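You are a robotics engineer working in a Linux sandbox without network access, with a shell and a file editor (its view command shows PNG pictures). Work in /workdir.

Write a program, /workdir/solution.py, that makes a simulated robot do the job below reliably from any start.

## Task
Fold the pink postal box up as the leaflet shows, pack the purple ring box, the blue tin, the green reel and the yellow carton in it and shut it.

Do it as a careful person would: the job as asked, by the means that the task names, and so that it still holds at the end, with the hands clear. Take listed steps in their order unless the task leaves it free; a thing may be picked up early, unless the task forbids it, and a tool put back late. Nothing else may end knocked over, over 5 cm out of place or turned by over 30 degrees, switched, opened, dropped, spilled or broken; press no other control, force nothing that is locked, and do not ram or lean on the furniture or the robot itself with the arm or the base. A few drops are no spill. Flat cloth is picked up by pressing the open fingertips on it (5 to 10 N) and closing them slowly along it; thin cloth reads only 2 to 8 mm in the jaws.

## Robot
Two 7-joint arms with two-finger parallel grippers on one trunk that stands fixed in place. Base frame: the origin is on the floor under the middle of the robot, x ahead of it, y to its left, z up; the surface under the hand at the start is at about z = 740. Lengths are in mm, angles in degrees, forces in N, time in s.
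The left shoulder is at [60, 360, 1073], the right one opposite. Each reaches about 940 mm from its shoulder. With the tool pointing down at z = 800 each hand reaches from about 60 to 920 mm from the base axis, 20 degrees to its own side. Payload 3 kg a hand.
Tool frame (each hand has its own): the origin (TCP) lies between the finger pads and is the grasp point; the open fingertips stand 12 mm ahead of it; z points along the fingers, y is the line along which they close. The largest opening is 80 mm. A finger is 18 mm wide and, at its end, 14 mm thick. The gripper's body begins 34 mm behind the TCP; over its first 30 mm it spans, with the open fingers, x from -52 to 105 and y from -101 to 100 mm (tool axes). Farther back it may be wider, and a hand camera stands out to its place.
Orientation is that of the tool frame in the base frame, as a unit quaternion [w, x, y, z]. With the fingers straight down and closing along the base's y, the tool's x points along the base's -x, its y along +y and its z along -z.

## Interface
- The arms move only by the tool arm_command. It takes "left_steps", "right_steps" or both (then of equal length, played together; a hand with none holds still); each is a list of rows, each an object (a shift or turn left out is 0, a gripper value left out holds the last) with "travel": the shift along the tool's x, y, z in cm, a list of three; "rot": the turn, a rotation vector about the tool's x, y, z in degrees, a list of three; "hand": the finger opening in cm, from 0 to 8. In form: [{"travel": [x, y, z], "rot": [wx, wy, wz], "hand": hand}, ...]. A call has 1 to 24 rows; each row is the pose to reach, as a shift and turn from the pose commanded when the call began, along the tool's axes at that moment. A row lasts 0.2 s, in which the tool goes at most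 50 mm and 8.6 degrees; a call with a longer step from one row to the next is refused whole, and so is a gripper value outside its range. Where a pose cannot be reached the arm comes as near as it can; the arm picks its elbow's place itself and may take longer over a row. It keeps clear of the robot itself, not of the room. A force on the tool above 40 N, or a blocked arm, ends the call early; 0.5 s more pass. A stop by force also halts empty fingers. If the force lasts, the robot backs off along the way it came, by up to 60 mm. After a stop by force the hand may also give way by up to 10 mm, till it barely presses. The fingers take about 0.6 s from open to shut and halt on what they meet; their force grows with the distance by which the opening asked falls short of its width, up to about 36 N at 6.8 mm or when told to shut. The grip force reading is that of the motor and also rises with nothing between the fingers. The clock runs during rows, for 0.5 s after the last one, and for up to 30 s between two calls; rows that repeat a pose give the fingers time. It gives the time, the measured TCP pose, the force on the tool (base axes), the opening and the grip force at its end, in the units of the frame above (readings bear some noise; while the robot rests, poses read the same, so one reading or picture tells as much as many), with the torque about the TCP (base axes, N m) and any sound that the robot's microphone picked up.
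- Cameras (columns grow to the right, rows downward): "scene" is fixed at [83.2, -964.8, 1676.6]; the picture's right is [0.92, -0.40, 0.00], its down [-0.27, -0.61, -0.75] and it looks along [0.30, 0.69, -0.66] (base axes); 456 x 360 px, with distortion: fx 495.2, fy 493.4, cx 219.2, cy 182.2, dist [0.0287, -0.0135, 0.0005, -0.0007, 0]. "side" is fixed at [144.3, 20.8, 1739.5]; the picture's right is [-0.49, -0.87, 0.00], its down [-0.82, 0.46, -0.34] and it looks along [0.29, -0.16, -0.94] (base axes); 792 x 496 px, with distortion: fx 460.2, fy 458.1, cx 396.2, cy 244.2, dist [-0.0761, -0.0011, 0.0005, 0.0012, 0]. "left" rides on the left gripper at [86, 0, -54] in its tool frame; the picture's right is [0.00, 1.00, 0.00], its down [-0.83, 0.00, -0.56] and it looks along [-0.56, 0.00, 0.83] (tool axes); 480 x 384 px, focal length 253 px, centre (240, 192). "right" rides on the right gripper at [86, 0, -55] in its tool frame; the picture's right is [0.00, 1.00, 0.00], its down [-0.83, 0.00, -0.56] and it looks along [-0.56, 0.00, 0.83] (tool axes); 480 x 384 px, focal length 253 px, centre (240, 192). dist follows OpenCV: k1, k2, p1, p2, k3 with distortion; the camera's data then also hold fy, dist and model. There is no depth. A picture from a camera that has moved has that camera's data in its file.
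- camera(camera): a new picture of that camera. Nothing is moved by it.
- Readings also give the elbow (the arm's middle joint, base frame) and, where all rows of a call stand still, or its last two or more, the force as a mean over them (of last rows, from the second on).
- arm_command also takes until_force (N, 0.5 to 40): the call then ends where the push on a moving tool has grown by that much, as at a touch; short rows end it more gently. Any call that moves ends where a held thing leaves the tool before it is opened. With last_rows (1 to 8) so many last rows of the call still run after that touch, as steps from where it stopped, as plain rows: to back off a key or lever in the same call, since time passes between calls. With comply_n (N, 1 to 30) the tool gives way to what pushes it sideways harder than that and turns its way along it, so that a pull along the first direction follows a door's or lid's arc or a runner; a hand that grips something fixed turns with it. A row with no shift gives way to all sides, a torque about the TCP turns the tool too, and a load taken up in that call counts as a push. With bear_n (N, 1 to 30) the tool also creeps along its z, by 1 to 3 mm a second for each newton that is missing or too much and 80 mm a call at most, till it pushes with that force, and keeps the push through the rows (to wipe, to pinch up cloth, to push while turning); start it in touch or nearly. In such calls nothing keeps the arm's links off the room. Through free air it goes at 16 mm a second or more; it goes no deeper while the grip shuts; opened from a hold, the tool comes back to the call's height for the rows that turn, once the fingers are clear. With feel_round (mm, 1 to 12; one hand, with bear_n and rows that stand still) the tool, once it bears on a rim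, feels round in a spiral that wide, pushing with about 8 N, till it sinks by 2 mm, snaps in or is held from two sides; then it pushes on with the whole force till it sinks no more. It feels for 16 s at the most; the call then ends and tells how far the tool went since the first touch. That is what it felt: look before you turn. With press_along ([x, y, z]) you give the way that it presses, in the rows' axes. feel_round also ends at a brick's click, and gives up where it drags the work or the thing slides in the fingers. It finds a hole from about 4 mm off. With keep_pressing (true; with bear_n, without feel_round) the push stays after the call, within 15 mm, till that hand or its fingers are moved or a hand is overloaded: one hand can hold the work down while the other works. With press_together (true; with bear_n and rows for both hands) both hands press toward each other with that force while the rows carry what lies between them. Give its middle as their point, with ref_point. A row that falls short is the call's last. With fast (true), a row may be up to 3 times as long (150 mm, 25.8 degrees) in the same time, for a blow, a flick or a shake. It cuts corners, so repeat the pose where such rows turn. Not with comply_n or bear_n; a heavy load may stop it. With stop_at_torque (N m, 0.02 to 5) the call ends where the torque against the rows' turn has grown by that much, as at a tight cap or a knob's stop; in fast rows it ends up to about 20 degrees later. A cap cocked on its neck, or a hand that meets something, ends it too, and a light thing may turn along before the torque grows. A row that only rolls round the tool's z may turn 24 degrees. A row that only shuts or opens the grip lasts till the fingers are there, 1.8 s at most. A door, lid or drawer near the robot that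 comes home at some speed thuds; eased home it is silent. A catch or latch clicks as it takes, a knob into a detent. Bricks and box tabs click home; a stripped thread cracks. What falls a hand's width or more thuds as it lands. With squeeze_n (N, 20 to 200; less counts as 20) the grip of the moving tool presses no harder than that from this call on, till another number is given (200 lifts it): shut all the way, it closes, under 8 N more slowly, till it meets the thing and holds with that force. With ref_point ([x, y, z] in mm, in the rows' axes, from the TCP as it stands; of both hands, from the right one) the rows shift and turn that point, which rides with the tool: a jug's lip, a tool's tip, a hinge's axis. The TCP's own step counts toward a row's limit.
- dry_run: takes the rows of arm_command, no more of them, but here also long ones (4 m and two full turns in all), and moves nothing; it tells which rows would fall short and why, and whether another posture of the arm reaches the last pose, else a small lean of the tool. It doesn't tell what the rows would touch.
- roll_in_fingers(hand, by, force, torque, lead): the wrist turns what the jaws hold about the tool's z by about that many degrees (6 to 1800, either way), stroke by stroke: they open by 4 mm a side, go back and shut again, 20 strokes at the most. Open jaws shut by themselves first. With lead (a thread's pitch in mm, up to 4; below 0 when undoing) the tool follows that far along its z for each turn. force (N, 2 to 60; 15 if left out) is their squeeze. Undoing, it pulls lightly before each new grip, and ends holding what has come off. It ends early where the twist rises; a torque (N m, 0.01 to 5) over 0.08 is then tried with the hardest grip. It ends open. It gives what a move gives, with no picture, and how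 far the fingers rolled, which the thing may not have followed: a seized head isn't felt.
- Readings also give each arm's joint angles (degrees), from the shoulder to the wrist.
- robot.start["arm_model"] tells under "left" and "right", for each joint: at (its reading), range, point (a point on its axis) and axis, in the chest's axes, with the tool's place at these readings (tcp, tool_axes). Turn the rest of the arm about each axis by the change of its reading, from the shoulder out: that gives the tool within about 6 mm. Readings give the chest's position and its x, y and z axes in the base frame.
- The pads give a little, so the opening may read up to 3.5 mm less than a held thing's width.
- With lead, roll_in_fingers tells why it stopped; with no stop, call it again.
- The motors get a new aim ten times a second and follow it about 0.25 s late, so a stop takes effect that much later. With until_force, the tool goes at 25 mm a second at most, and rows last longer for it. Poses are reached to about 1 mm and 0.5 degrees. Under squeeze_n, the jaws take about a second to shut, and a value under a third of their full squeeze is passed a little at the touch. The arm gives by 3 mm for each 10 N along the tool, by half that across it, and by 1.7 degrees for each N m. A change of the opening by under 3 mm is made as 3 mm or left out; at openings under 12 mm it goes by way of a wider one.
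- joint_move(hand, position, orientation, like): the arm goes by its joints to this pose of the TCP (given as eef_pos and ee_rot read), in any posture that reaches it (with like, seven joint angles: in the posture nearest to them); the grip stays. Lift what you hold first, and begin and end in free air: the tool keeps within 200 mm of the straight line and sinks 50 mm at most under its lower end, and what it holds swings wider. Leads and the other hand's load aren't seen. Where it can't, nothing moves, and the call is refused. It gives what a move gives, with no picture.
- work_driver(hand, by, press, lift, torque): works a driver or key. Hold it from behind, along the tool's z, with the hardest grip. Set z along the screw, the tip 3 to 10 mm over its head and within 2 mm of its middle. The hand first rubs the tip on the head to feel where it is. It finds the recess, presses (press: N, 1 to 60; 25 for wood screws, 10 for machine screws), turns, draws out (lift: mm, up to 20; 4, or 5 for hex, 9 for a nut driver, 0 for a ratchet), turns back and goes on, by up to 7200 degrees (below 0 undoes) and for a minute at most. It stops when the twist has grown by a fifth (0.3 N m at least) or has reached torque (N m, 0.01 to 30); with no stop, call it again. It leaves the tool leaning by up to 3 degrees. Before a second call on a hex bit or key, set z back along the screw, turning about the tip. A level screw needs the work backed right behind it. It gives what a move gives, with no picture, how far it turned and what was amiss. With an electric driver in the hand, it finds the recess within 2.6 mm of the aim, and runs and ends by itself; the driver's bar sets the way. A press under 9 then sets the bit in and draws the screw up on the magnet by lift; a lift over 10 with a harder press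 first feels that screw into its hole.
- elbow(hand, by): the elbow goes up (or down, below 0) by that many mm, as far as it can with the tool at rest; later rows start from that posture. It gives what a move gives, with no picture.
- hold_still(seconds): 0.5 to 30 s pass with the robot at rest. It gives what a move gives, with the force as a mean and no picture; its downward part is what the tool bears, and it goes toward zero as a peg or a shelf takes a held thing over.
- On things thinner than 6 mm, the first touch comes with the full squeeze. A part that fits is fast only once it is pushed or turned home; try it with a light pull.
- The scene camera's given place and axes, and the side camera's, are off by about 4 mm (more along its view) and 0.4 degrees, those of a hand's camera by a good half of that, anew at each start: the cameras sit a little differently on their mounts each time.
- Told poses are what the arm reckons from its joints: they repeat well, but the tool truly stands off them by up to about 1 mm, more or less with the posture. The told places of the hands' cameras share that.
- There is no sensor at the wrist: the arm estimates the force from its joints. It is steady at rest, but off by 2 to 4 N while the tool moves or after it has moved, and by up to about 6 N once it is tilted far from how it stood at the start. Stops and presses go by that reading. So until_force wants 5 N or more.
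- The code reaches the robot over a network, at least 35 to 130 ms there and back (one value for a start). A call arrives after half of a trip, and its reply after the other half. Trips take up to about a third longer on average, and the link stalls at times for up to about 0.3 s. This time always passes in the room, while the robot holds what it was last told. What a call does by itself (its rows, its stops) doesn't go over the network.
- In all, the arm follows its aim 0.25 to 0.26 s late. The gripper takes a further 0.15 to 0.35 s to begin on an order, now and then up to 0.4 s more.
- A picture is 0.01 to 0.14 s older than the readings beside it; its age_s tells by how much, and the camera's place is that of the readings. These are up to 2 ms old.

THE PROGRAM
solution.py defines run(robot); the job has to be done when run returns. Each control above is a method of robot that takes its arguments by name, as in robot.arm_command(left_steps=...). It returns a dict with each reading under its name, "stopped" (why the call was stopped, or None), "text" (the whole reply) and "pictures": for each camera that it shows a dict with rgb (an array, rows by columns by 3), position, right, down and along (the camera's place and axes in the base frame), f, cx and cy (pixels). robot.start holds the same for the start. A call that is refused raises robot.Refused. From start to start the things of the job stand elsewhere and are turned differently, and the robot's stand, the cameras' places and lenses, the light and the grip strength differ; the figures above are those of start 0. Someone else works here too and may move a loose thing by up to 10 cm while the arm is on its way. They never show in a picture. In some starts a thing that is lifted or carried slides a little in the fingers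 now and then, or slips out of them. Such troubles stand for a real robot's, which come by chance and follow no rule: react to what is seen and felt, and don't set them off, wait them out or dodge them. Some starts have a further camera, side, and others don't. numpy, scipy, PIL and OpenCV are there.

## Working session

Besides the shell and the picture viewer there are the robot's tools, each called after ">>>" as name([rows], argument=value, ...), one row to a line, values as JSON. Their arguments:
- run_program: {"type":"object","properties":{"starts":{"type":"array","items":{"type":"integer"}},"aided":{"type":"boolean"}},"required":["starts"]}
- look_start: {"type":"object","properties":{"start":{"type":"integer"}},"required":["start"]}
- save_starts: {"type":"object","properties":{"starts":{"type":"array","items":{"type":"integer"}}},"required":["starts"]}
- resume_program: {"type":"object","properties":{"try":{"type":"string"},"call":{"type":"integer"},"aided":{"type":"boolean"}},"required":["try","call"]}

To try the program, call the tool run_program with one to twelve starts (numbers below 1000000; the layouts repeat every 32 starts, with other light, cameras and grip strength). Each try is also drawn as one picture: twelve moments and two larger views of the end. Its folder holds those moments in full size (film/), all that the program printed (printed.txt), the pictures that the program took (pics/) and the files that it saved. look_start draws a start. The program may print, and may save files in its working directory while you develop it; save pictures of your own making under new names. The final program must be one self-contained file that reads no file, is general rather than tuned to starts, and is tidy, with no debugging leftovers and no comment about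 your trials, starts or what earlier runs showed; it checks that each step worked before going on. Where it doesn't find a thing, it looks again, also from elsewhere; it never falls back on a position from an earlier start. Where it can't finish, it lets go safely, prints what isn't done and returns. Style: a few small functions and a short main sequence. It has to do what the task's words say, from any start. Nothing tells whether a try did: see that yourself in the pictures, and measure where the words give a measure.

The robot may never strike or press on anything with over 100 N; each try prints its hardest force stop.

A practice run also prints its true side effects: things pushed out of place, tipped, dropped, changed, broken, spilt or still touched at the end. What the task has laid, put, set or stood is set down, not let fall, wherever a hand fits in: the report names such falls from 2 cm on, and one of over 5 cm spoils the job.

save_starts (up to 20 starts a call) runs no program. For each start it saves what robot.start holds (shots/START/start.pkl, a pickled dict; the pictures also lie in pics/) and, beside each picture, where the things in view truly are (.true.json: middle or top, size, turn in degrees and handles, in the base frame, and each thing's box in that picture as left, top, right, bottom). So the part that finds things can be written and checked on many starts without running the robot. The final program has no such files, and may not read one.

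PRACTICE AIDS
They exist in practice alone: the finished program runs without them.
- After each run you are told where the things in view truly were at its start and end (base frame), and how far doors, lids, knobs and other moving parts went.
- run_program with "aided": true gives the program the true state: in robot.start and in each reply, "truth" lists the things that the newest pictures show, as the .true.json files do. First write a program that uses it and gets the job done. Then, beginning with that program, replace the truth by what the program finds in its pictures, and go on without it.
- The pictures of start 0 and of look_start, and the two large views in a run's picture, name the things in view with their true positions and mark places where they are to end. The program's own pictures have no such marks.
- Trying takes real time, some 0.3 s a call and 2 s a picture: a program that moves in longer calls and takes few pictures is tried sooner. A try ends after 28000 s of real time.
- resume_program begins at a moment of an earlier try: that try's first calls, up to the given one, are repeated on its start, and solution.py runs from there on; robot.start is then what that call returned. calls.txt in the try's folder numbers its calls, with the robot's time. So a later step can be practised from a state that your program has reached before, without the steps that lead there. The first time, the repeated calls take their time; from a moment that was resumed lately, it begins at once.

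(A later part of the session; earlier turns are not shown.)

```bash
cd /workdir; wc -l src/*.py; cat src/a_motion.py src/b_sight.py
```

```text
  205 src/a_motion.py
  300 src/b_sight.py
  283 src/c_fold.py
   95 src/d_pack.py
  165 src/e_job.py
  112 src/t_aided.py
   73 src/t_spy.py
 1233 total
"""Folds the pink postal box as its leaflet shows, packs the four things in it and shuts it.

Box axes: origin on the table under the middle of the base, x to the box's right, y toward the lid, z up.
Lengths are in mm, angles in degrees.
"""
import re
from collections import namedtuple
from contextlib import suppress

import cv2
import numpy as np
from scipy.optimize import least_squares
from scipy.spatial.transform import Rotation

TABLE = 740.0
DEPTH = 460.0                                 # free depth of the table, from its edge to the leaflet
MIDDLE = -40.0                                # y of the line on which the box is worked
SAFE = 185.0                                  # fingertip height that clears the open lid
HAND = {-1: 'left', 1: 'right'}               # the hand on each x side of a box that faces the robot
TIP = (0, 0, 12)                              # tool points: the middle of the fingertips,
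TOE, HEEL = (9, 0, 12), (-9, 0, 12)           # and their edges toward and away from the camera
X, Y, Z = np.eye(3)
Thing = namedtuple('Thing', 'hue size corner slot')
THINGS = {'ring box': Thing(275, (42, 42, 30), 5, (-36, -23)),
          'tin': Thing(225, (45, 45, 23), 22.5, (-36, 25)),
          'reel': Thing(135, (44, 44, 20), 22, (36, 24)),
          'carton': Thing(50, (50, 36, 22), 1, (36, -23))}
Way = namedtuple('Way', 'p R grip speed', defaults=(None, None))


class Trouble(Exception):
    """A step went otherwise than planned."""


class OutOfReach(Trouble):
    """An arm fell short of a pose."""


# ---------------------------------------------------------------- poses and moves

def turn(axis, degrees):
    return Rotation.from_rotvec(np.radians(degrees) * np.asarray(axis, float)).as_matrix()


def wrap(degrees, period=360.0):
    return (degrees + period / 2) % period - period / 2


def polar(degrees):
    return np.array([np.cos(np.radians(degrees)), np.sin(np.radians(degrees))])


def attitude(heading, lean=0, roll=0):
    """Fingers down, camera toward heading, the hand leaning toward its camera."""
    return turn(Z, heading - 180) @ np.diag([-1.0, 1.0, -1.0]) @ turn(Y, -lean) @ turn(X, roll)


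class Frame:
    """Axes that lie on the table."""

    def __init__(self, x, y, yaw=0.0):
        self.origin, self.yaw, self.R = np.array([x, y, TABLE]), yaw, turn(Z, yaw)

    def at(self, x, y, z=0.0):
        return self.origin + self.R @ [x, y, z]

    def sub(self, x, y, yaw=0.0):
        return Frame(*self.at(x, y)[:2], self.yaw + yaw)

    def pose(self, point, heading, lean=0, roll=0, part=TIP, grip=None, speed=None):
        """The pose that puts a point of the tool at a point of this frame."""
        R = self.R @ attitude(heading, lean, roll)
        return Way(self.at(*point) - R @ part, R, grip, speed)

    def swung(self, way, y, degrees, **changes):
        """A pose turned about the line along x that lies on the table at y; above 0 the front rises."""
        hinge, R = self.at(0, y, 1.5), turn(-self.R[:, 0], degrees)
        return way._replace(p=hinge + R @ (way.p - hinge), R=R @ way.R, **changes)


def shifted(way, by, **changes):
    return way._replace(p=way.p + by, **changes)


def from_shoulder(point):
    return np.hypot(point[0] - 60, abs(point[1]) - 360)


def leeway(poses):
    """The distance between the hands, less what an arm is drawn in or stretched out too far."""
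    strain = sum(max(abs(from_shoulder(way.p) - 550) - 170, 0) for way in poses.values())
    return np.linalg.norm(poses['left'].p[:2] - poses['right'].p[:2]) - 20 * strain


class Arms:
    """Plays lists of poses on one or both arms."""

    def __init__(self, robot):
        self.robot, self.reply, self.clicks = robot, robot.start, 0
        self.aim = {hand: self.measured(hand) for hand in HAND.values()}

    def measured(self, hand):
        w, x, y, z = self.reply[hand + '_ee_rot']
        return Way(np.array(self.reply[hand + '_eef_pos'], float), Rotation.from_quat([x, y, z, w]).as_matrix())

    def opening(self, hand):
        return self.reply[hand + '_opening']

    def rows(self, ways):
        """Cuts the ways into rows that are short enough, the hands keeping in step."""
        rows, last = [], self.aim
        for goals in ways:
            spins = {h: Rotation.from_matrix(last[h].R.T @ w.R).as_rotvec() for h, w in goals.items()}
            count = max(max(np.linalg.norm(w.p - last[h].p) / (w.speed or 45), np.linalg.norm(spins[h]) / np.radians(8))
                        for h, w in goals.items())
            count = max(1, int(np.ceil(count - 1e-6)))
            rows += [{h: w._replace(p=last[h].p + (w.p - last[h].p) * k, R=last[h].R @ turn(spins[h], np.degrees(k)))
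                      for h, w in goals.items()} for k in np.arange(1, count + 1) / count]
            last = goals
        return rows

    def step(self, hand, way):
        p, R = self.aim[hand][:2]
        step = {'travel': ((way.p - p) @ R / 10).tolist(),
                'rot': np.degrees(Rotation.from_matrix(R.T @ way.R).as_rotvec()).tolist()}
        return step if way.grip is None else {**step, 'hand': float(np.clip(way.grip, 0, 80)) / 10}

    def move(self, left=(), right=(), loose=False, **options):
        """Returns whether it ended at a touch. With loose, what is in the jaws may give way."""
        lists = {h: w for h, w in (('left', left), ('right', right)) if len(w)}
        todo = [{h: w[min(i, len(w) - 1)] for h, w in lists.items()} for i in range(max(len(left), len(right)))]
        while todo:
            todo = self.rows(todo)
            rows, todo = todo[:24], todo[24:]
            steps = {h + '_steps': [self.step(h, row[h]) for row in rows] for h in lists}
            self.reply = self.robot.arm_command(**steps, **options)
            self.clicks += self.reply['text'].count('click')
            stop, short = self.reply['stopped'], 'out of reach' in self.reply['text']
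            for h in lists:
                self.aim[h] = self.measured(h) if stop or short else Way(*rows[-1][h][:2])
            if stop and loose and 'left the tool' in stop:
                todo = rows[min(int(re.search(r'row (\d+)', stop).group(1)), len(rows) - 1):] + todo
            elif stop and 'until_force' in options and 'left the tool' not in stop:
                return True
            elif stop:
                raise Trouble(stop)
            elif short and max(np.linalg.norm(self.aim[h].p - rows[-1][h].p) for h in lists) > 4:
                raise OutOfReach('a pose is out of reach')
        return False

    def grip(self, hand, opening, **options):
        self.move(**{hand: [self.aim[hand]._replace(grip=opening)] * 2}, loose=True, **options)
        return self.opening(hand)

    def wait(self, seconds):
        self.reply = self.robot.hold_still(seconds=seconds)

    def straighten(self, hand):
        """Brings back an elbow that has swung to the side, where it may meet the wall or the other arm."""
        j = self.reply[hand + '_joint angles']
        like = [j[0] + j[2], j[1] * polar(j[2])[0], 0, j[3], 0, j[5], j[6]]
        self.reply = self.robot.joint_move(hand=hand, position=self.reply[hand + '_eef_pos'],
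                                           orientation=self.reply[hand + '_ee_rot'], like=like)
        self.aim[hand] = self.measured(hand)

    def travel(self, height=SAFE, speed=None, **goals):
        """Up, across and down. The wrists turn the way that their range allows, at the end that has more leeway."""
        raised = lambda way: shifted(way, Z * max(0, TABLE + height + 12 - way.p[2]), speed=speed)
        for hand in goals:
            if abs(self.reply[hand + '_joint angles'][2]) > 20:
                with suppress(OutOfReach, self.robot.Refused):
                    self.move(**{h: [raised(self.aim[h])] for h in goals})
                    self.straighten(hand)
        early, ways = leeway({**self.aim, **goals}) < leeway(self.aim), {}
        for hand, goal in goals.items():
            up, over, middle = raised(self.aim[hand]), raised(goal), 135 if hand == 'left' else 225
            a, b = (wrap(np.degrees(np.arctan2(w.R[1, 1], w.R[0, 1])) + 90 - middle) for w in (up, goal))
            end, own = (up, a) if early else (over, b)
            turning = [Way(end.p, turn(Z, heading - own) @ end.R, goal.grip, speed) for heading in (a, (a + b) / 2, b)]
            ways[hand] = [up, *turning, over, goal]
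        try:
            self.move(**ways)
        except OutOfReach:
            self.move(**{hand: way[-2:] for hand, way in ways.items()})


def aside(side):
    """Where a hand waits while the other one works."""
    return Frame(480, MIDDLE - 310 * side).pose((0, 0, 250), 180 + 30 * side, grip=80)


def let_go(arms, hand, opening=24):
    arms.grip(hand, opening)
    with suppress(OutOfReach):
        arms.move(**{hand: [shifted(arms.aim[hand], -60 * arms.aim[hand].R[:, 2], speed=15)]})


def withdraw(arms):
    """Sets down what a hand carries, lets go of the box and draws back."""
    for hand in HAND.values():
        opening = arms.opening(hand)
        if opening > 25 and arms.reply[hand + '_gripper_force'] > 12:
            arms.move(**{hand: [shifted(arms.aim[hand], Z * (TABLE + 12 - arms.aim[hand].p[2]), speed=5)]}, until_force=7)
        if arms.aim[hand].p[2] < TABLE + SAFE:
            let_go(arms, hand, max(opening + 9, 24) if opening > 1 else 0)


# ---------------------------------------------------------------- seeing

def mirrored(half):
    return half + [(-x, y) for x, y in half[::-1]]


def blank_panels():
    """Each panel of the flat blank: its parent, a point on its hinge, the way it extends from there, its outline."""
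    panels = {
        'base': (None, (0, 66.5), -Y, mirrored([(96.5, -66.5), (96.5, 66.5)])),
        'back': (None, (0, 66.5), Y, mirrored([(95, 66.5), (95, 109.5)])),
        'lid': ('back', (0, 109.5), Y, mirrored([(93, 109.5), (93, 233)])),
        'flap': ('lid', (0, 233), Y, mirrored([(87.5, 233), (76, 268)])),
        'front': ('base', (0, -66.5), -Y, mirrored([(95, -110), (95, -66.5)])),
        'top': ('front', (0, -110), -Y, mirrored([(94, -118), (94, -108.5)])),
        'inner': ('top', (0, -116.5), -Y, mirrored([(38, -158), (38, -161), (70, -161), (70, -158), (91, -158), (93.5, -116.5)]))}
    for s, name in HAND.items():
        for part, (parent, (x, y), way, outline) in {
                'side': ('base', (96.5, 0), s * X, [(96.5, -63.5), (139.5, -63.5), (139.5, 63.5), (96.5, 63.5)]),
                'front ear': (name + ' side', (0, -63.5), -Y, [(99, -63.5), (99, -119.5), (128.5, -119.5), (138, -99), (138, -63.5)]),
                'back ear': (name + ' side', (0, 63.5), Y, [(99, 63.5), (138, 63.5), (138, 93.5), (128.5, 113.5), (99, 113.5)]),
                'wing': ('lid', (92, 0), s * X, [(92, 115), (111, 125.5), (127.5, 153), (127.5, 213), (92, 226.5)])}.items():
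            panels[f'{name} {part}'] = parent, (s * x, y), way, [(s * x, y) for x, y in outline]
    return {name: Panel(parent, np.array([*hinge, 0]), np.cross(way, Z), np.c_[outline, np.zeros(len(outline))])
            for name, (parent, hinge, way, outline) in panels.items()}


Panel = namedtuple('Panel', 'parent hinge axis outline')
PANELS = blank_panels()
FLAT = dict.fromkeys(PANELS, 0.0)
PLACE = {'x': 9, 'y': 9, 'yaw': 9}              # how far a fit may take the box
OWN_FINGERS = [np.array([(s * x + 240, y) for x, y in ((92, 257), (150, 257), (240, 335), (240, 384), (150, 384), (92, 325))])
               for s in (-1, 1)]
CELL = 2.0                                    # size of a cell of the table map
MAP = np.stack(np.meshgrid(np.arange(150, 1050, CELL), np.arange(-650, 650, CELL), TABLE), -1)[:, :, 0]


def frame_of(box):
    return Frame(box['x'], box['y'], box['yaw'])


def faces(box, eye):
    """For each panel of a box (place, yaw and hinge angles), the outline of the face that an eye sees."""
    frame = frame_of(box)
    poses, outlines = {None: (frame.R, frame.at(0, 0, 1.5))}, []
    for name, panel in PANELS.items():
        R, p = poses[panel.parent]
        folded = R @ turn(panel.axis, box[name])
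        poses[name] = R, p = folded, p + (R - folded) @ panel.hinge
        outlines.append(panel.outline @ R.T + p + 1.5 * R[:, 2] * np.sign((eye - p) @ R[:, 2]))
    return outlines


class View:
    """A hand camera's picture. The mount holds how far the camera is shifted and turned from its told place."""

    def __init__(self, picture, mount):
        self.told = np.array(picture['position']), np.array([picture[k] for k in ('right', 'down', 'along')])
        self.mount, self.f, self.centre = mount, picture['f'], (picture['cx'], picture['cy'])
        rgb = np.asarray(picture['rgb'], np.float32)
        pale = (rgb.min(2) > 0.8 * rgb.max(2)) & (rgb.min(2) > 90) & (rgb.max(2) < 250)
        self.rgb = rgb / np.median(rgb[pale], 0) if pale.any() else rgb / 255
        self.pink = self.rgb[..., 0] - self.rgb[..., 1]
        self.clear = cv2.fillPoly(np.ones(rgb.shape[:2], np.float32), OWN_FINGERS, 0)
        self.hue, self.saturation, self.value = cv2.split(cv2.cvtColor(cv2.blur(self.rgb, (2, 2)), cv2.COLOR_RGB2HSV))
        self.card = (self.saturation > 0.1) & (abs(wrap(self.hue - 350)) < 35) & (self.value > 0.15)

    @property
    def eye(self):
        return self.told[0] + self.mount[:3] @ self.told[1]

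    def project(self, points):
        local = (points - self.eye) @ (turn(self.mount[3:], 1) @ self.told[1]).T
        return local[..., :2] / np.maximum(local[..., 2:], 1) * self.f + self.centre

    def ground(self, pixels):
        """Where the rays through pixels meet the table."""
        rays = np.insert((pixels - self.centre) / self.f, 2, 1, -1) @ turn(self.mount[3:], 1) @ self.told[1]
        return self.eye + rays * (TABLE - self.eye[2]) / np.minimum(rays[..., 2:], -1e-3)

    def sample(self, image, pixels):
        return cv2.remap(image.astype(np.float32), pixels.astype(np.float32), None, cv2.INTER_LINEAR)

    def on_table(self, image):
        return self.sample(image * self.clear, self.project(MAP))

    def shade(self, box):
        """The box's outline as this camera sees it against the table, in cells of the map."""
        eye = self.eye
        return [((eye + (face - eye) * (TABLE - eye[2]) / np.minimum(face[:, 2:] - eye[2], -1)) - MAP[0, 0])[:, :2] / CELL
                for face in faces(box, eye)]


def filled(outlines, shape, origin=(0, 0)):
    mask = np.zeros(shape, np.float32)
    for outline in outlines:
        cv2.fillPoly(mask, [np.round((outline - origin) * 8).astype(np.int32)], 1, shift=3)
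    return mask


def card_map(view, edge):
    """The table map: 1 where card shows, -1 where none does, 0 where it is hidden or the leaflet may stand."""
    return view.on_table(2.0 * view.card - 1) * (MAP[..., 0] < edge + DEPTH)


def locate(views, maps, box, spins):
    """The place and yaw at which the box covers the most card and the least else."""
    options = []
    for spin in spins:
        trial = {**box, 'yaw': box['yaw'] + spin}
        origin = (frame_of(trial).origin - MAP[0, 0])[:2] / CELL - 170
        score = sum(cv2.filter2D(card, -1, filled(view.shade(trial), (341, 341), origin), borderType=cv2.BORDER_CONSTANT)
                    for view, card in zip(views, maps))
        x, y, _ = MAP.reshape(-1, 3)[score.argmax()]
        options.append((score.max(), {**trial, 'x': x, 'y': y}))
    return max(options, key=lambda option: option[0])[1]


def cover(views, maps, box):
    return sum((card * filled(view.shade(box), card.shape)).sum() for view, card in zip(views, maps))


def rim_points(view, box, reach):
    """Points on the box's outer outline, and where the card's edge really shows next to each of them."""
    outlines = [view.project(face) for face in faces(box, view.eye)]
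    body, rows, first = filled(outlines, view.pink.shape), [], 0
    for outline in outlines:
        outside = -np.sign(cv2.contourArea(outline.astype(np.float32), True))
        for i, (a, b) in enumerate(zip(outline, np.roll(outline, -1, 0))):
            length = np.linalg.norm(b - a)
            rows += [(first + i, first + (i + 1) % len(outline), k, *(a + k * (b - a)), *(outside * (b - a)[::-1] * (-1, 1) / length))
                     for k in np.arange(2, min(length, 900) - 1.9, 3) / length]
        first += len(outline)
    rows = np.array(rows)
    steps = np.arange(-reach - 2, reach + 2.1, 0.5)
    across = rows[:, None, 3:5] + steps[:, None] * rows[:, None, 5:]
    on_rim = (view.sample(view.clear, across).min(1) > 0.99) & (view.sample(body, across)[:, (steps > 1.9) & (steps < 4.1)].max(1) < 0.01)
    rows, profile = rows[on_rim], view.sample(view.pink, across)[on_rim]
    inner, outer = profile[:, :-8] + profile[:, 2:-6], profile[:, 8:] + profile[:, 6:-2]
    best, each = (inner - 2 * abs(outer)).argmax(1)[:, None], np.arange(len(rows))[:, None]
    window = profile[each, best + np.arange(9)]
    fall = np.maximum(window[:, :-1] - window[:, 1:], 0) ** 2
    offset = (fall * (steps[best + np.arange(8)] + 0.25)).sum(1) / (fall.sum(1) + 1e-9)
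    found = ((inner - 2 * abs(outer))[each, best][:, 0] > 0.08)
    rows[:, 3:5] += offset[:, None] * rows[:, 5:]
    return rows[found], len(rows)


def rim_errors(view, box, rows):
    corners, k = view.project(np.vstack(faces(box, view.eye))), rows[:, 2:3]
    points = corners[rows[:, 0].astype(int)] * (1 - k) + corners[rows[:, 1].astype(int)] * k
    return ((points - rows[:, 3:5]) * rows[:, 5:]).sum(1)


def refine(views, box, play, mounts=()):
    """Fits the box's outline to the card's edges; also returns the share of the outline that lies on them."""
    start = values = np.r_[[box[key] for key in play], np.zeros(6 * len(mounts))]
    spread = np.r_[list(play.values()), [2.5, 2.5, 2.5, 0.25, 0.25, 0.25] * len(mounts)]

    def state(values):
        for mount, part in zip(mounts, values[len(play):].reshape(-1, 6)):
            mount[:] = part
        return {**box, **dict(zip(play, values))}

    for reach in (9, 6, 4, 3, 3):
        rims = [rim_points(view, state(values), reach) for view in views]
        errors = lambda v: np.concatenate([rim_errors(view, state(v), rows) for view, (rows, _) in zip(views, rims)])
        error = errors(values)
        slope = np.array([(errors(values + step) - error) / 0.01 for step in 0.01 * np.eye(len(values))])
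        change = np.zeros(len(values))
        for _ in range(5):
            weighted = slope / (1 + ((error + change @ slope) / (reach / 4)) ** 2)
            change = -np.linalg.solve(weighted @ slope.T + np.diag(spread ** -2.0), weighted @ error + (values - start) / spread ** 2)
        values = values + change
    return state(values), (abs(error + change @ slope) < 1.5).sum() / max(sum(count for _, count in rims), 200)


def fit_box(views, box, free, edge, spins):
    """The box that best explains the pictures, with the free hinges tried at every angle, and how well it does."""
    maps, expected = [card_map(view, edge) for view in views], box
    for _ in range(2):
        box = locate(views, maps, box, spins)
        box, spins = refine(views, box, PLACE)[0], (-3, 0, 3)
        for name in free:
            box = max(({**box, name: angle} for angle in (box[name], expected[name], *range(0, 121, 6))),
                      key=lambda trial: cover(views, maps, trial) - 2 * abs(trial[name] - expected[name]))
    return refine(views, box, {**PLACE, **dict.fromkeys(free, 5)})


def front_edge(views):
    """The x at which the pale table begins."""
    shown = sum(view.on_table(view.value) for view in views) / (sum(view.on_table(1.0) for view in views) + 1e-6)
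    profile = np.median(shown[abs(MAP[:, 0, 1]) < 380], 0)[:200]
    return MAP[0, 6 + np.argmax(profile[8:] - profile[:-8] + profile[8:]), 0]


def fit_thing(view, thing, pixels):
    """The place at which a thing's outline matches that of a blob, and the misfit in mm."""
    (*size, height), ways = thing.size, polar(np.arange(5, 360, 10))
    foot = np.sign(ways.T) * (np.array(size) / 2 - thing.corner) + thing.corner * ways.T
    corners = np.vstack([np.insert(foot, 2, z, 1) for z in (0, height)])
    middle, reach = view.ground(pixels.mean(0)), (pixels @ ways).max(0)
    middle += (view.eye - middle) * 0.7 * height / (view.eye[2] - TABLE)

    def errors(values):
        place = Frame(*values[:3])
        return np.r_[(view.project(corners @ place.R.T + place.origin) @ ways).max(0) + values[3] - reach, 3 * values[3]]
    fit = min((least_squares(errors, [*middle[:2], yaw, 0], loss='soft_l1') for yaw in range(0, 180, 45)), key=lambda f: f.cost)
    return Frame(*fit.x[:3]), np.sqrt(np.mean(fit.fun ** 2) + 0.1) * np.linalg.norm(middle - view.eye) / view.f


def find_thing(view, name, edge):
    """The places in a picture at which a thing may stand, each with its misfit."""
    thing, (x, y, _) = THINGS[name], view.ground(np.indices(view.hue.shape)[::-1].T.astype(float)).T
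    within = (x > edge + 4) & (x < edge + DEPTH) & (abs(y) < 560) & (view.clear > 0) & ~view.card
    coloured = within & (abs(wrap(view.hue - thing.hue)) < 22) & (view.saturation > 0.2) & (view.value > 0.2)
    dark = within & (view.value < 0.55 * cv2.blur(view.value, (61, 61)))
    found = []
    for mask in (coloured | dark, coloured, cv2.morphologyEx(coloured.astype(np.uint8), cv2.MORPH_OPEN, np.ones((3, 3)))):
        _, labels = cv2.connectedComponents(cv2.morphologyEx(mask.astype(np.uint8), cv2.MORPH_CLOSE, np.ones((11, 11))))
        for label in 1 + np.flatnonzero(np.bincount(labels[coloured])[1:] > 25):
            pixels = cv2.convexHull(cv2.findNonZero((labels == label).astype(np.uint8)))[:, 0].astype(float)
            found.append(fit_thing(view, thing, pixels))
    return found


class Eyes:
    """Keeps track of the table's edge, the box and the things with the cameras on the hands."""

    def __init__(self, arms):
        self.arms, self.mounts = arms, {hand: np.zeros(6) for hand in HAND.values()}
        self.edge, self.box, self.places = None, None, {}

    @property
    def frame(self):
        return frame_of(self.box)

    @property
    def middle(self):
        corners = np.vstack(faces(self.box, Z))
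        return (corners.min(0) + corners.max(0))[:2] / 2

    def views(self, waiting=None, **poses):
        if waiting and np.linalg.norm(self.arms.aim[HAND[waiting]].p - aside(waiting).p) > 20:
            self.arms.travel(**{HAND[waiting]: aside(waiting)})
        self.arms.travel(**poses)
        return [View(self.arms.robot.camera(camera=hand)['pictures'][hand], self.mounts[hand]) for hand in poses]

    def pair(self, x, y, gap, height, heading, lean):
        """Views from either side of a point."""
        return self.views(**{HAND[s]: Frame(min(x, 720), y - gap * s).pose((0, 0, height), 180 + heading * s, lean, grip=80)
                             for s in HAND})

    def spot(self, views, name):
        """Notes where a thing stands; returns whether the views show it."""
        options = [option for view in views for option in find_thing(view, name, self.edge)]
        place, misfit = min(options, key=lambda option: option[1], default=(None, 99))
        if misfit < 3.5:
            self.places[name] = place
        return misfit < 3.5

    def search(self, names):
        """Looks over the table from one place after another till the things have shown; returns the first views."""
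        first = None
        for where in ((520, 0, 220, 330, 0, -22), (600, 0, 300, 280, 0, -22), (620, 0, 150, 300, 140, -10), (500, 0, 145, 240, 70, 4)):
            views = self.pair(*where)
            first, self.edge = first or views, self.edge or front_edge(views)
            names = [name for name in names if not self.spot(views, name)]
            if not names:
                return first
        raise Trouble('I cannot find the ' + ' and the '.join(names))

    def survey(self):
        views = self.search(THINGS)
        maps = [card_map(view, self.edge) for view in views]
        self.box = locate(views, maps, {**FLAT, 'x': 550, 'y': 0, 'yaw': 0}, range(0, 360, 6))
        self.look()

    def look(self, expected=(), any_yaw=False):
        """Measures the box, and above all the hinges that are expected to have changed."""
        self.box.update(expected)
        free, near, around = [name for name in expected if name in PANELS], (-6, 0, 6), range(0, 360, 6)
        for height, spins, free in ((240, around if any_yaw else near, free), (300, around, free), (240, near, PANELS)):
            views = self.pair(*self.middle - (50, 0), 145, height, 70, 4)
            box, match = fit_box(views, self.box, free, self.edge, spins)
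            if not any(box[name] for name in PANELS):
                box, match = refine(views, box, PLACE, list(self.mounts.values()))
            self.box.update(box if match > 0.75 else {key: box[key] for key in PLACE})
            if match > 0.75:
                return views
        raise Trouble('I cannot make out the box')

    def calibrate(self):
        """Finds how the cameras sit on the hands from views of the flat blank; returns whether they agree."""
        x, y = self.middle
        views = self.pair(x - 60, y, 150, 110, 0, 0) + self.pair(x + 40, y, 150, 260, 140, -10) + self.look()
        self.box, match = refine(views, self.box, PLACE, list(self.mounts.values()))
        return match > 0.85
```

```bash
cd /workdir; cat src/c_fold.py
```

```text
# ---------------------------------------------------------------- folding

def outward(side):
    return 90 - 90 * side


def hold_down(frame, point, heading, lean, grip):
    """Hover pose and way down of open fingertips that hold flat card on the table with about 20 N."""
    hover, *down = (frame.pose((*point, z), heading, lean, part=TOE, grip=grip, speed=v)
                    for z, v in ((90, None), (20, 20), (8, 6), (-6, 3)))
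    return hover, down


def slide(arms, points, frames):
    """Shut fingers press on points of the flat blank and take it through the frames."""
    heading = 180 - wrap(frames[-1].yaw - frames[0].yaw) / 2 - frames[0].yaw
    at = lambda frame, hand, z, speed=None: frame.pose((*points[hand], z), heading, grip=0, speed=speed)
    arms.travel(**{HAND[s]: at(frames[0], HAND[s], 20) if HAND[s] in points else aside(s) for s in HAND})
    arms.move(**{hand: [at(frames[0], hand, 8, 6), at(frames[0], hand, 1, 3)] for hand in points})
    arms.move(**{hand: [at(f, hand, 1, 5) for f in (frames[0], frames[0], *frames, frames[-1])] for hand in points}, bear_n=14)
    arms.move(**{hand: [at(frames[-1], hand, 30, 8)] for hand in points})
    arms.aim.update({hand: arms.measured(hand) for hand in points})


def slide_blank(arms, frame, goal):
    """One stroke toward the goal. To turn the blank both hands press on small panels, which pivot easily."""
    middle, pivot = frame.sub(0, 53), goal.sub(0, 20)
    spin, pivot = wrap(goal.yaw - frame.yaw), Frame(*pivot.origin[:2], frame.yaw)
    if np.linalg.norm(middle.origin - pivot.origin) > 70:
        return slide(arms, {HAND[side_of(middle)]: (0, 53)}, [frame, pivot.sub(0, -53)])
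    strokes = []
    for pair in (((-118, 88), (118, 88)), ((0, -137), (0, 250)), ((-118, -91), (108, 185)), ((118, -91), (-108, 185))):
        for left, right in (pair, pair[::-1]):
            slant = wrap(frame.yaw + np.degrees(np.arctan2(*np.subtract(left, right)[::-1])) - 90)
            part = np.clip(spin, -45 - slant, 45 - slant)
            if abs(slant) < 50:
                strokes.append((abs(spin - part) + abs(slant) / 20, part, {'left': left, 'right': right}))
    _, part, points = min(strokes, key=lambda stroke: stroke[0])
    turned = [pivot.sub(0, 0, a).sub(0, -53) for a in np.linspace(0, part, 2 + int(abs(part) / 5))]
    slide(arms, points, [frame] + turned * int(abs(part) > 10) + [goal] * int(part == spin))


def lift_edge(arms, hand, hinge, length, camera, holder):
    """A finger's flank lifts the flat panel along hinge's x by its edge, then gets under it and raises it further."""
    other = 'left' if hand == 'right' else 'right'
    at = lambda x, z, roll=0, speed=None: hinge.pose((x, 0, z), 90 * camera, 0, -camera * (3 + roll),
                                                     (0, -14 * camera, 12), 0, speed)
    hover, down = holder
    arms.travel(**{hand: at(length + 6.5, 90), other: hover})
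    arms.move(**{hand: [at(length + 6.5, z, speed=v) for z, v in ((20, 20), (5, 8), (-1, 3))], other: down})
    first = [at((length - 6) * polar(a)[0], (length - 3) * polar(a)[1], np.clip(a - 12, 0, 9), 2) for a in range(5, 46, 5)]
    second = [at((length - 5) * polar(a)[0], max(length * polar(a)[1] - 9, 0), speed=3) for a in range(15, 56, 10)]
    arms.move(**{hand: [at(length - 6, -1, speed=3), *first, at(length + 12, 28, 9, 8), at(length + 12, 8, speed=10),
                        at(length + 6.5, 0, speed=4), *second, at(length + 10, 28, speed=8), at(length + 10, 80)]})
    arms.move(**{other: [hover._replace(speed=20)]})


def lift_side(arms, frame, side):
    holder = hold_down(frame, (-50 * side, 0), outward(-side), 17, 80)
    lift_edge(arms, HAND[side], frame.sub(96.5 * side, 0, outward(side)), 43, -side, holder)


def sweep_point(angle, length, radius):
    """Where a fingertip's edge stands, from a hinge, to hold its panel at an angle."""
    c, s = polar(angle)
    if angle <= 90:
        return (length - 4) * c + 1.5 * s, 0, np.clip(length * s - 8, 1.5, radius)
    return radius * c + 1.5 * s, 0, max(1.5 + radius * s - 1.5 * c, 1.5)


def crease(arms, side, holder, finger, length, radius, top, hold):
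    """While the other hand holds the box down, a finger sweeps a lifted panel to top, and lets it spring back."""
    hand, other, (hover, down) = HAND[side], HAND[-side], holder
    sweep = lambda angles, speed: [finger(sweep_point(a, length, radius), a, speed) for a in angles]
    arms.travel(**{hand: finger((length + 10, 0, 70), 0, None), other: hover})
    arms.move(**{hand: [finger((length + 10, 0, z), 0, v) for z, v in ((15, 20), (8, 6), (1.5, 3))], other: down})
    arms.move(**{hand: sweep([15, 25, 35, 45, 60, 75, *np.linspace(90, top, 5)], 5)})
    arms.wait(hold)
    arms.move(**{hand: sweep(np.linspace(top, 50, 6), 10) + [finger((length + 5, 0, 80), 0, 20)]})
    arms.move(**{other: [hover._replace(speed=20)]})


def heel_at(hinge):
    return lambda point, angle, speed: hinge.pose(point, 0, np.interp(angle, (135, 150), (0, 10)), 0, HEEL, 0, speed)


def crease_side(arms, frame, side, top):
    holder = hold_down(frame, (-62 * side, 0), outward(-side), 10, 60)
    crease(arms, side, holder, heel_at(frame.sub(96.5 * side, 0, outward(side))), 43, 30, top, 10)


FINGERS = np.array([(x, s * y, z) for x in (-9, 9) for s in (-1, 1) for y, z in ((14, 0), (23, -34))])


def ear_pose(frame, side, wall, end, angle, clear=0, speed=None):
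    """Shut fingers behind the foot of an ear (end -1 front, 1 back) that is folded by angle on its wall."""
    c, s = polar(np.interp(angle, (0, 60), (wall, 82)))
    up, out, along = np.array([side * c, 0, s]), np.array([side * s, 0, -c]), end * Y
    c, s = polar(angle)
    ear, face = along * c - out * s, out * c + along * s
    heading = outward(side) + side * end * np.interp(angle, (0, 70, 90, 150), (0, 70, 70, 0))
    lean = np.interp(angle, (0, 45, 90, 110), (15, 10, 3, 0))
    flank = max(-FINGERS @ attitude(heading, lean).T @ face)
    point = ((96.5 * side, 63.5 * end, 1.5) + ear * np.interp(angle, (90, 155), (36, 29)) + up * 10
             + face * (1.5 + flank + clear))
    return frame.pose(point, heading, lean, grip=0, speed=speed)


def fold_ears(arms, frame, side, ends, walls):
    """One hand holds the box by the opposite wall; the other folds the ears of a side well past square."""
    hand, at = HAND[side], lambda *pose: ear_pose(frame, side, walls[side], *pose)
    over = lambda end: shifted(at(end, 0, 10), frame.R @ (22 * side, 0, 70))
    arms.travel(**{hand: over(ends[0])})
    arms.straighten(hand)
    pinch_side(arms, frame, -side, 0, 0, walls[-side], splay=12)
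    for end in ends:
        arms.move(**{hand: [over(end), at(end, 0, 10, 20),
                            *(at(end, a, 0, 9) for a in np.linspace(0, 157, 14))]})
        arms.wait(4)
        arms.move(**{hand: [*(at(end, a, 0, 14) for a in np.linspace(157, 80, 5)), shifted(at(end, 80, 3, 30), frame.R @ (40 * side, 0, 60))]})
    let_go(arms, HAND[-side])


def square_sides(arms, frame):
    at = lambda s, x, z, speed=None: frame.pose((s * x, 0, z), outward(s), part=HEEL, grip=0, speed=speed)
    arms.travel(**{HAND[s]: at(s, 122, 25) for s in HAND})
    arms.move(**{HAND[s]: [at(s, 98, 25, 5), at(s, 98, 25), at(s, 122, 25, 10)] for s in HAND})


def pinch_side(arms, frame, side, y, lean, angle=90, tilt=0, splay=0):
    """A hand takes its side wall, which stands at angle; returns the pose in which it holds it, splayed by splay."""
    hand = HAND[side]
    held = frame.pose((side * (96.5 + 18.5 * polar(splay)[1]), y, 20), 90, lean, side * splay)
    out = frame.R[:, 0] * side * 30 * polar(angle + splay)[0]
    down = frame.swung(shifted(held, out), 66.5, tilt, grip=24, speed=15)
    arms.travel(**{hand: shifted(down, -60 * down.R[:, 2], speed=None)})
    arms.move(**{hand: [down, frame.swung(held, 66.5, tilt, speed=5)]})
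    if not 1 < arms.grip(hand, 0, squeeze_n=200) < 5:
        raise Trouble('the side wall is not in the fingers')
    return held


def tip_forward(arms, frame, held):
    """Tips the tray onto its front, so that the table starts the front wall's crease."""
    arms.move(left=[frame.swung(held, -66.5, -a, speed=15) for a in (*range(0, 46, 5), 45, 45, 45, *range(40, -1, -5))])


def astride(frame, outer, inner, z, speed=3):
    return frame.pose((56, (outer + inner) / 2, z), 0, grip=inner - outer, speed=speed)


def sweep_front(arms, frame):
    """The right hand sweeps the lifted front wall up and the inner wall over."""
    sweep = []
    for wall, bend in ((14, 1), (22, 3), (32, 6), (45, 11), (60, 19), (75, 23), (90, 27), (90, 35), (90, 45)):
        total = wall + 2 * bend
        reach = (43.5 * polar(wall) + 6.5 * polar(wall + bend) + np.interp(total, (150, 180), (44.5, 54)) * polar(total)
                 - 14 * polar(max(total, 105)) + 1.5 * polar(total - 90))
        sweep.append(frame.pose((56, -66.5 - reach[0], 1.5 + reach[1]), 0, part=(0, -36, 12), grip=44, speed=6))
    arms.travel(right=shifted(sweep[0], -12 * frame.R[:, 1] + 10 * Z, speed=None))
    arms.move(right=[shifted(sweep[0], -12 * frame.R[:, 1], speed=4)] + sweep)


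def gather_front(arms, frame):
    """The right hand pushes up a front wall that has sprung back with the inner wall bent over."""
    arms.travel(right=astride(frame, -115, -35, 100, None))
    arms.move(right=[astride(frame, *p, 6) for p in ((-115, -35, 28), (-69, 11, 28), (-69, 11, 52), (-72, -23, 52))])


def pinch_front(arms, frame):
    """The right hand brings the inner wall down and pinches it to the front wall."""
    arms.move(right=[astride(frame, *p) for p in ((-73, -23, 46), (-70, -25, 34), (-68, -31, 22), (-68, -38, 15),
                                                  (-68, -44, 11), (-68, -51, 11), (-68, -58, 11))], loose=True)
    for _ in range(3):
        if arms.grip('right', 0, squeeze_n=200) < 10.5:
            return
        arms.grip('right', 15)


def seat_tabs(arms, frame):
    """Both hands bear down on the wall, harder each time, till the tabs click into their slots."""
    top = lambda z, speed=None: frame.pose((-72, -62, z), 180, 12, grip=0, speed=speed)
    pinch = lambda z, grip=None: frame.pose((56, -63, z), 0, grip=grip, speed=3)
    arms.move(left=[top(80)] * 3 + [top(54, 8)])
    before = arms.clicks
    for depth in (35, 32, 30):
        arms.move(left=[top(depth, 2)] * 4, right=[pinch(3, 0)] * 4, loose=True, squeeze_n=20)
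        arms.grip('right', 14)
        arms.move(left=[top(54, 5)], right=[pinch(13)])
        if arms.clicks > before:
            break
        arms.grip('right', 0, squeeze_n=200)
    arms.move(left=[top(70, 8)], right=[pinch(13, 14 if arms.clicks > before else 80)] * 2, loose=True)
    arms.move(right=[pinch(70)._replace(speed=8)])


def carry(arms, frame, goal, held):
    """Slides the tray by its pinched wall until frame lies at goal."""
    spin, ways = wrap(goal.yaw - frame.yaw), []
    for k in np.linspace(0, 1, 2 + int(abs(spin) / 6)):
        R = turn(Z, spin * k)
        origin = frame.origin + (goal.origin - frame.origin) * k
        ways.append(Way(origin + R @ (held.p - frame.origin) + 0.5 * Z, R @ held.R, speed=12))
    arms.move(left=ways + [shifted(ways[-1], -0.5 * Z)])
    return shifted(ways[-1], -0.5 * Z, speed=None)


def crease_back(arms, start, frame):
    """Brings the tray to frame, tips it onto its back wall and leaves it propped up, the lid flat on the table."""
    arms.travel(right=aside(1))
    held = carry(arms, start, frame, pinch_side(arms, start, -1, -15, -np.interp(frame.origin[0], (420, 500), (24, 36))))
    arms.move(left=[frame.swung(held, 66.5, a, speed=15) for a in range(0, 89, 8)])
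    arms.wait(3)
    arms.move(left=[frame.swung(held, 66.5, a, speed=15) for a in (80, 72, 64, 56, 48, 43)])
    hover, down = hold_down(frame, (65, 198), 0, 17, 20)
    arms.travel(right=hover)
    arms.move(right=down)
    let_go(arms, 'left')
    arms.move(right=[down[-1], down[-2]._replace(speed=3), hover._replace(speed=20)])


def lift_flap(arms, frame):
    lift_edge(arms, 'right', frame.sub(52, 233, 90), 35, -1, hold_down(frame, (-55, 172), 180, 18, 80))


def crease_flap(arms, frame, top):
    """The flap is creased short of square: its spring against the inner wall keeps the lid shut."""
    hinge = frame.sub(45, 233, 90)
    pad = lambda point, _, speed: hinge.pose(np.maximum(point, (-99, 0, 4)), 270, 12, 0, (9, -25, 12), 50, speed)
    crease(arms, 1, hold_down(frame, (-45, 155), 180, 18, 30), pad, 35, 22, top, 2)


def lift_wing(arms, frame, side):
    holder = hold_down(frame, (-50 * side, 178), outward(-side), 10, 50)
    lift_edge(arms, HAND[side], frame.sub(92 * side, 183, outward(side)), 36, side, holder)


def crease_wing(arms, frame, side, top):
    holder = hold_down(frame, (-45 * side, 178), outward(-side), 8, 50)
    crease(arms, side, holder, heel_at(frame.sub(92 * side, 183, outward(side))), 36, 24, top, 2)


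def stand_tray(arms, frame, tilt, edge):
    """Rocks the propped-up tray back onto its base, well inside the table's edge."""
    arms.travel(right=aside(1))
    held = pinch_side(arms, frame, -1, 0, -np.interp(frame.origin[0], (420, 500), (13, 20)), tilt=tilt)
    arms.move(left=[frame.swung(held, 66.5, a, speed=10) for a in np.linspace(tilt, 0, 7)])
    if frame.origin[0] < edge + 50:
        carry(arms, frame, Frame(edge + 70, MIDDLE, -90), held)
    let_go(arms, 'left')


# ---------------------------------------------------------------- shutting

def turn_tray(arms, frame, goal):
    arms.travel(right=aside(1))
    carry(arms, frame, goal, pinch_side(arms, frame, -1, 0, -20))
    let_go(arms, 'left')


def lid_pose(frame, angle, speed):
    """One finger on the outside of the lid, swung by angle from lying flat; the other ends up behind the back wall."""
    hinge = (66.5, 1.5) + 43 * polar(min(angle, 90))
    radius = 101 if angle <= 90 else np.interp(angle, (90, 120, 157, 180), (101, 80, 76, 71))
    y, z = hinge + radius * polar(angle) + (1.5 + 7 * abs(polar(angle - 153)[1])) * polar(angle - 90)
    return frame.pose((62, y, z), 180, 0, 27, (0, -45, 12), 76, speed)


def shut_lid(arms, frame, angle):
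    """The left hand swings the lid over; the right one keeps the box from sliding, then tucks the flap in."""
    stop = lambda y, z, speed: frame.pose((35, y, z), 270, 43, part=HEEL, grip=80, speed=speed)
    tuck = lambda y, z, speed: frame.pose((118, y, z), 270, 30, part=HEEL, grip=80, speed=speed)
    swing = [lid_pose(frame, a, 10) for a in (angle, *(a for a in (45, 60, 75, 90, 105, 120, 135, 147, 157) if a > angle))]
    arms.travel(left=shifted(swing[0], 25 * frame.R[:, 1], speed=25), right=stop(-85, 60, None))
    arms.move(right=[stop(-80, 40, 10), stop(-68.5, 40, 3)])
    arms.move(left=swing)
    arms.move(right=[stop(-105, 42, 8), tuck(-105, 50, 15), tuck(-95, 86, 15), tuck(-70, 82, 6), tuck(-45, 68, 3)])
    arms.move(left=[lid_pose(frame, 172, 2)], right=[tuck(-46, 58, 2)])
    arms.move(right=[tuck(-85, 64, 4), tuck(-170, 90, 25)])
    arms.move(left=[lid_pose(frame, a, 2) for a in (178, 182)])
    arms.wait(8)
    arms.move(left=[lid_pose(frame, 177, 2), shifted(lid_pose(frame, 177, 8), frame.R @ (0, 25, 50))])
```

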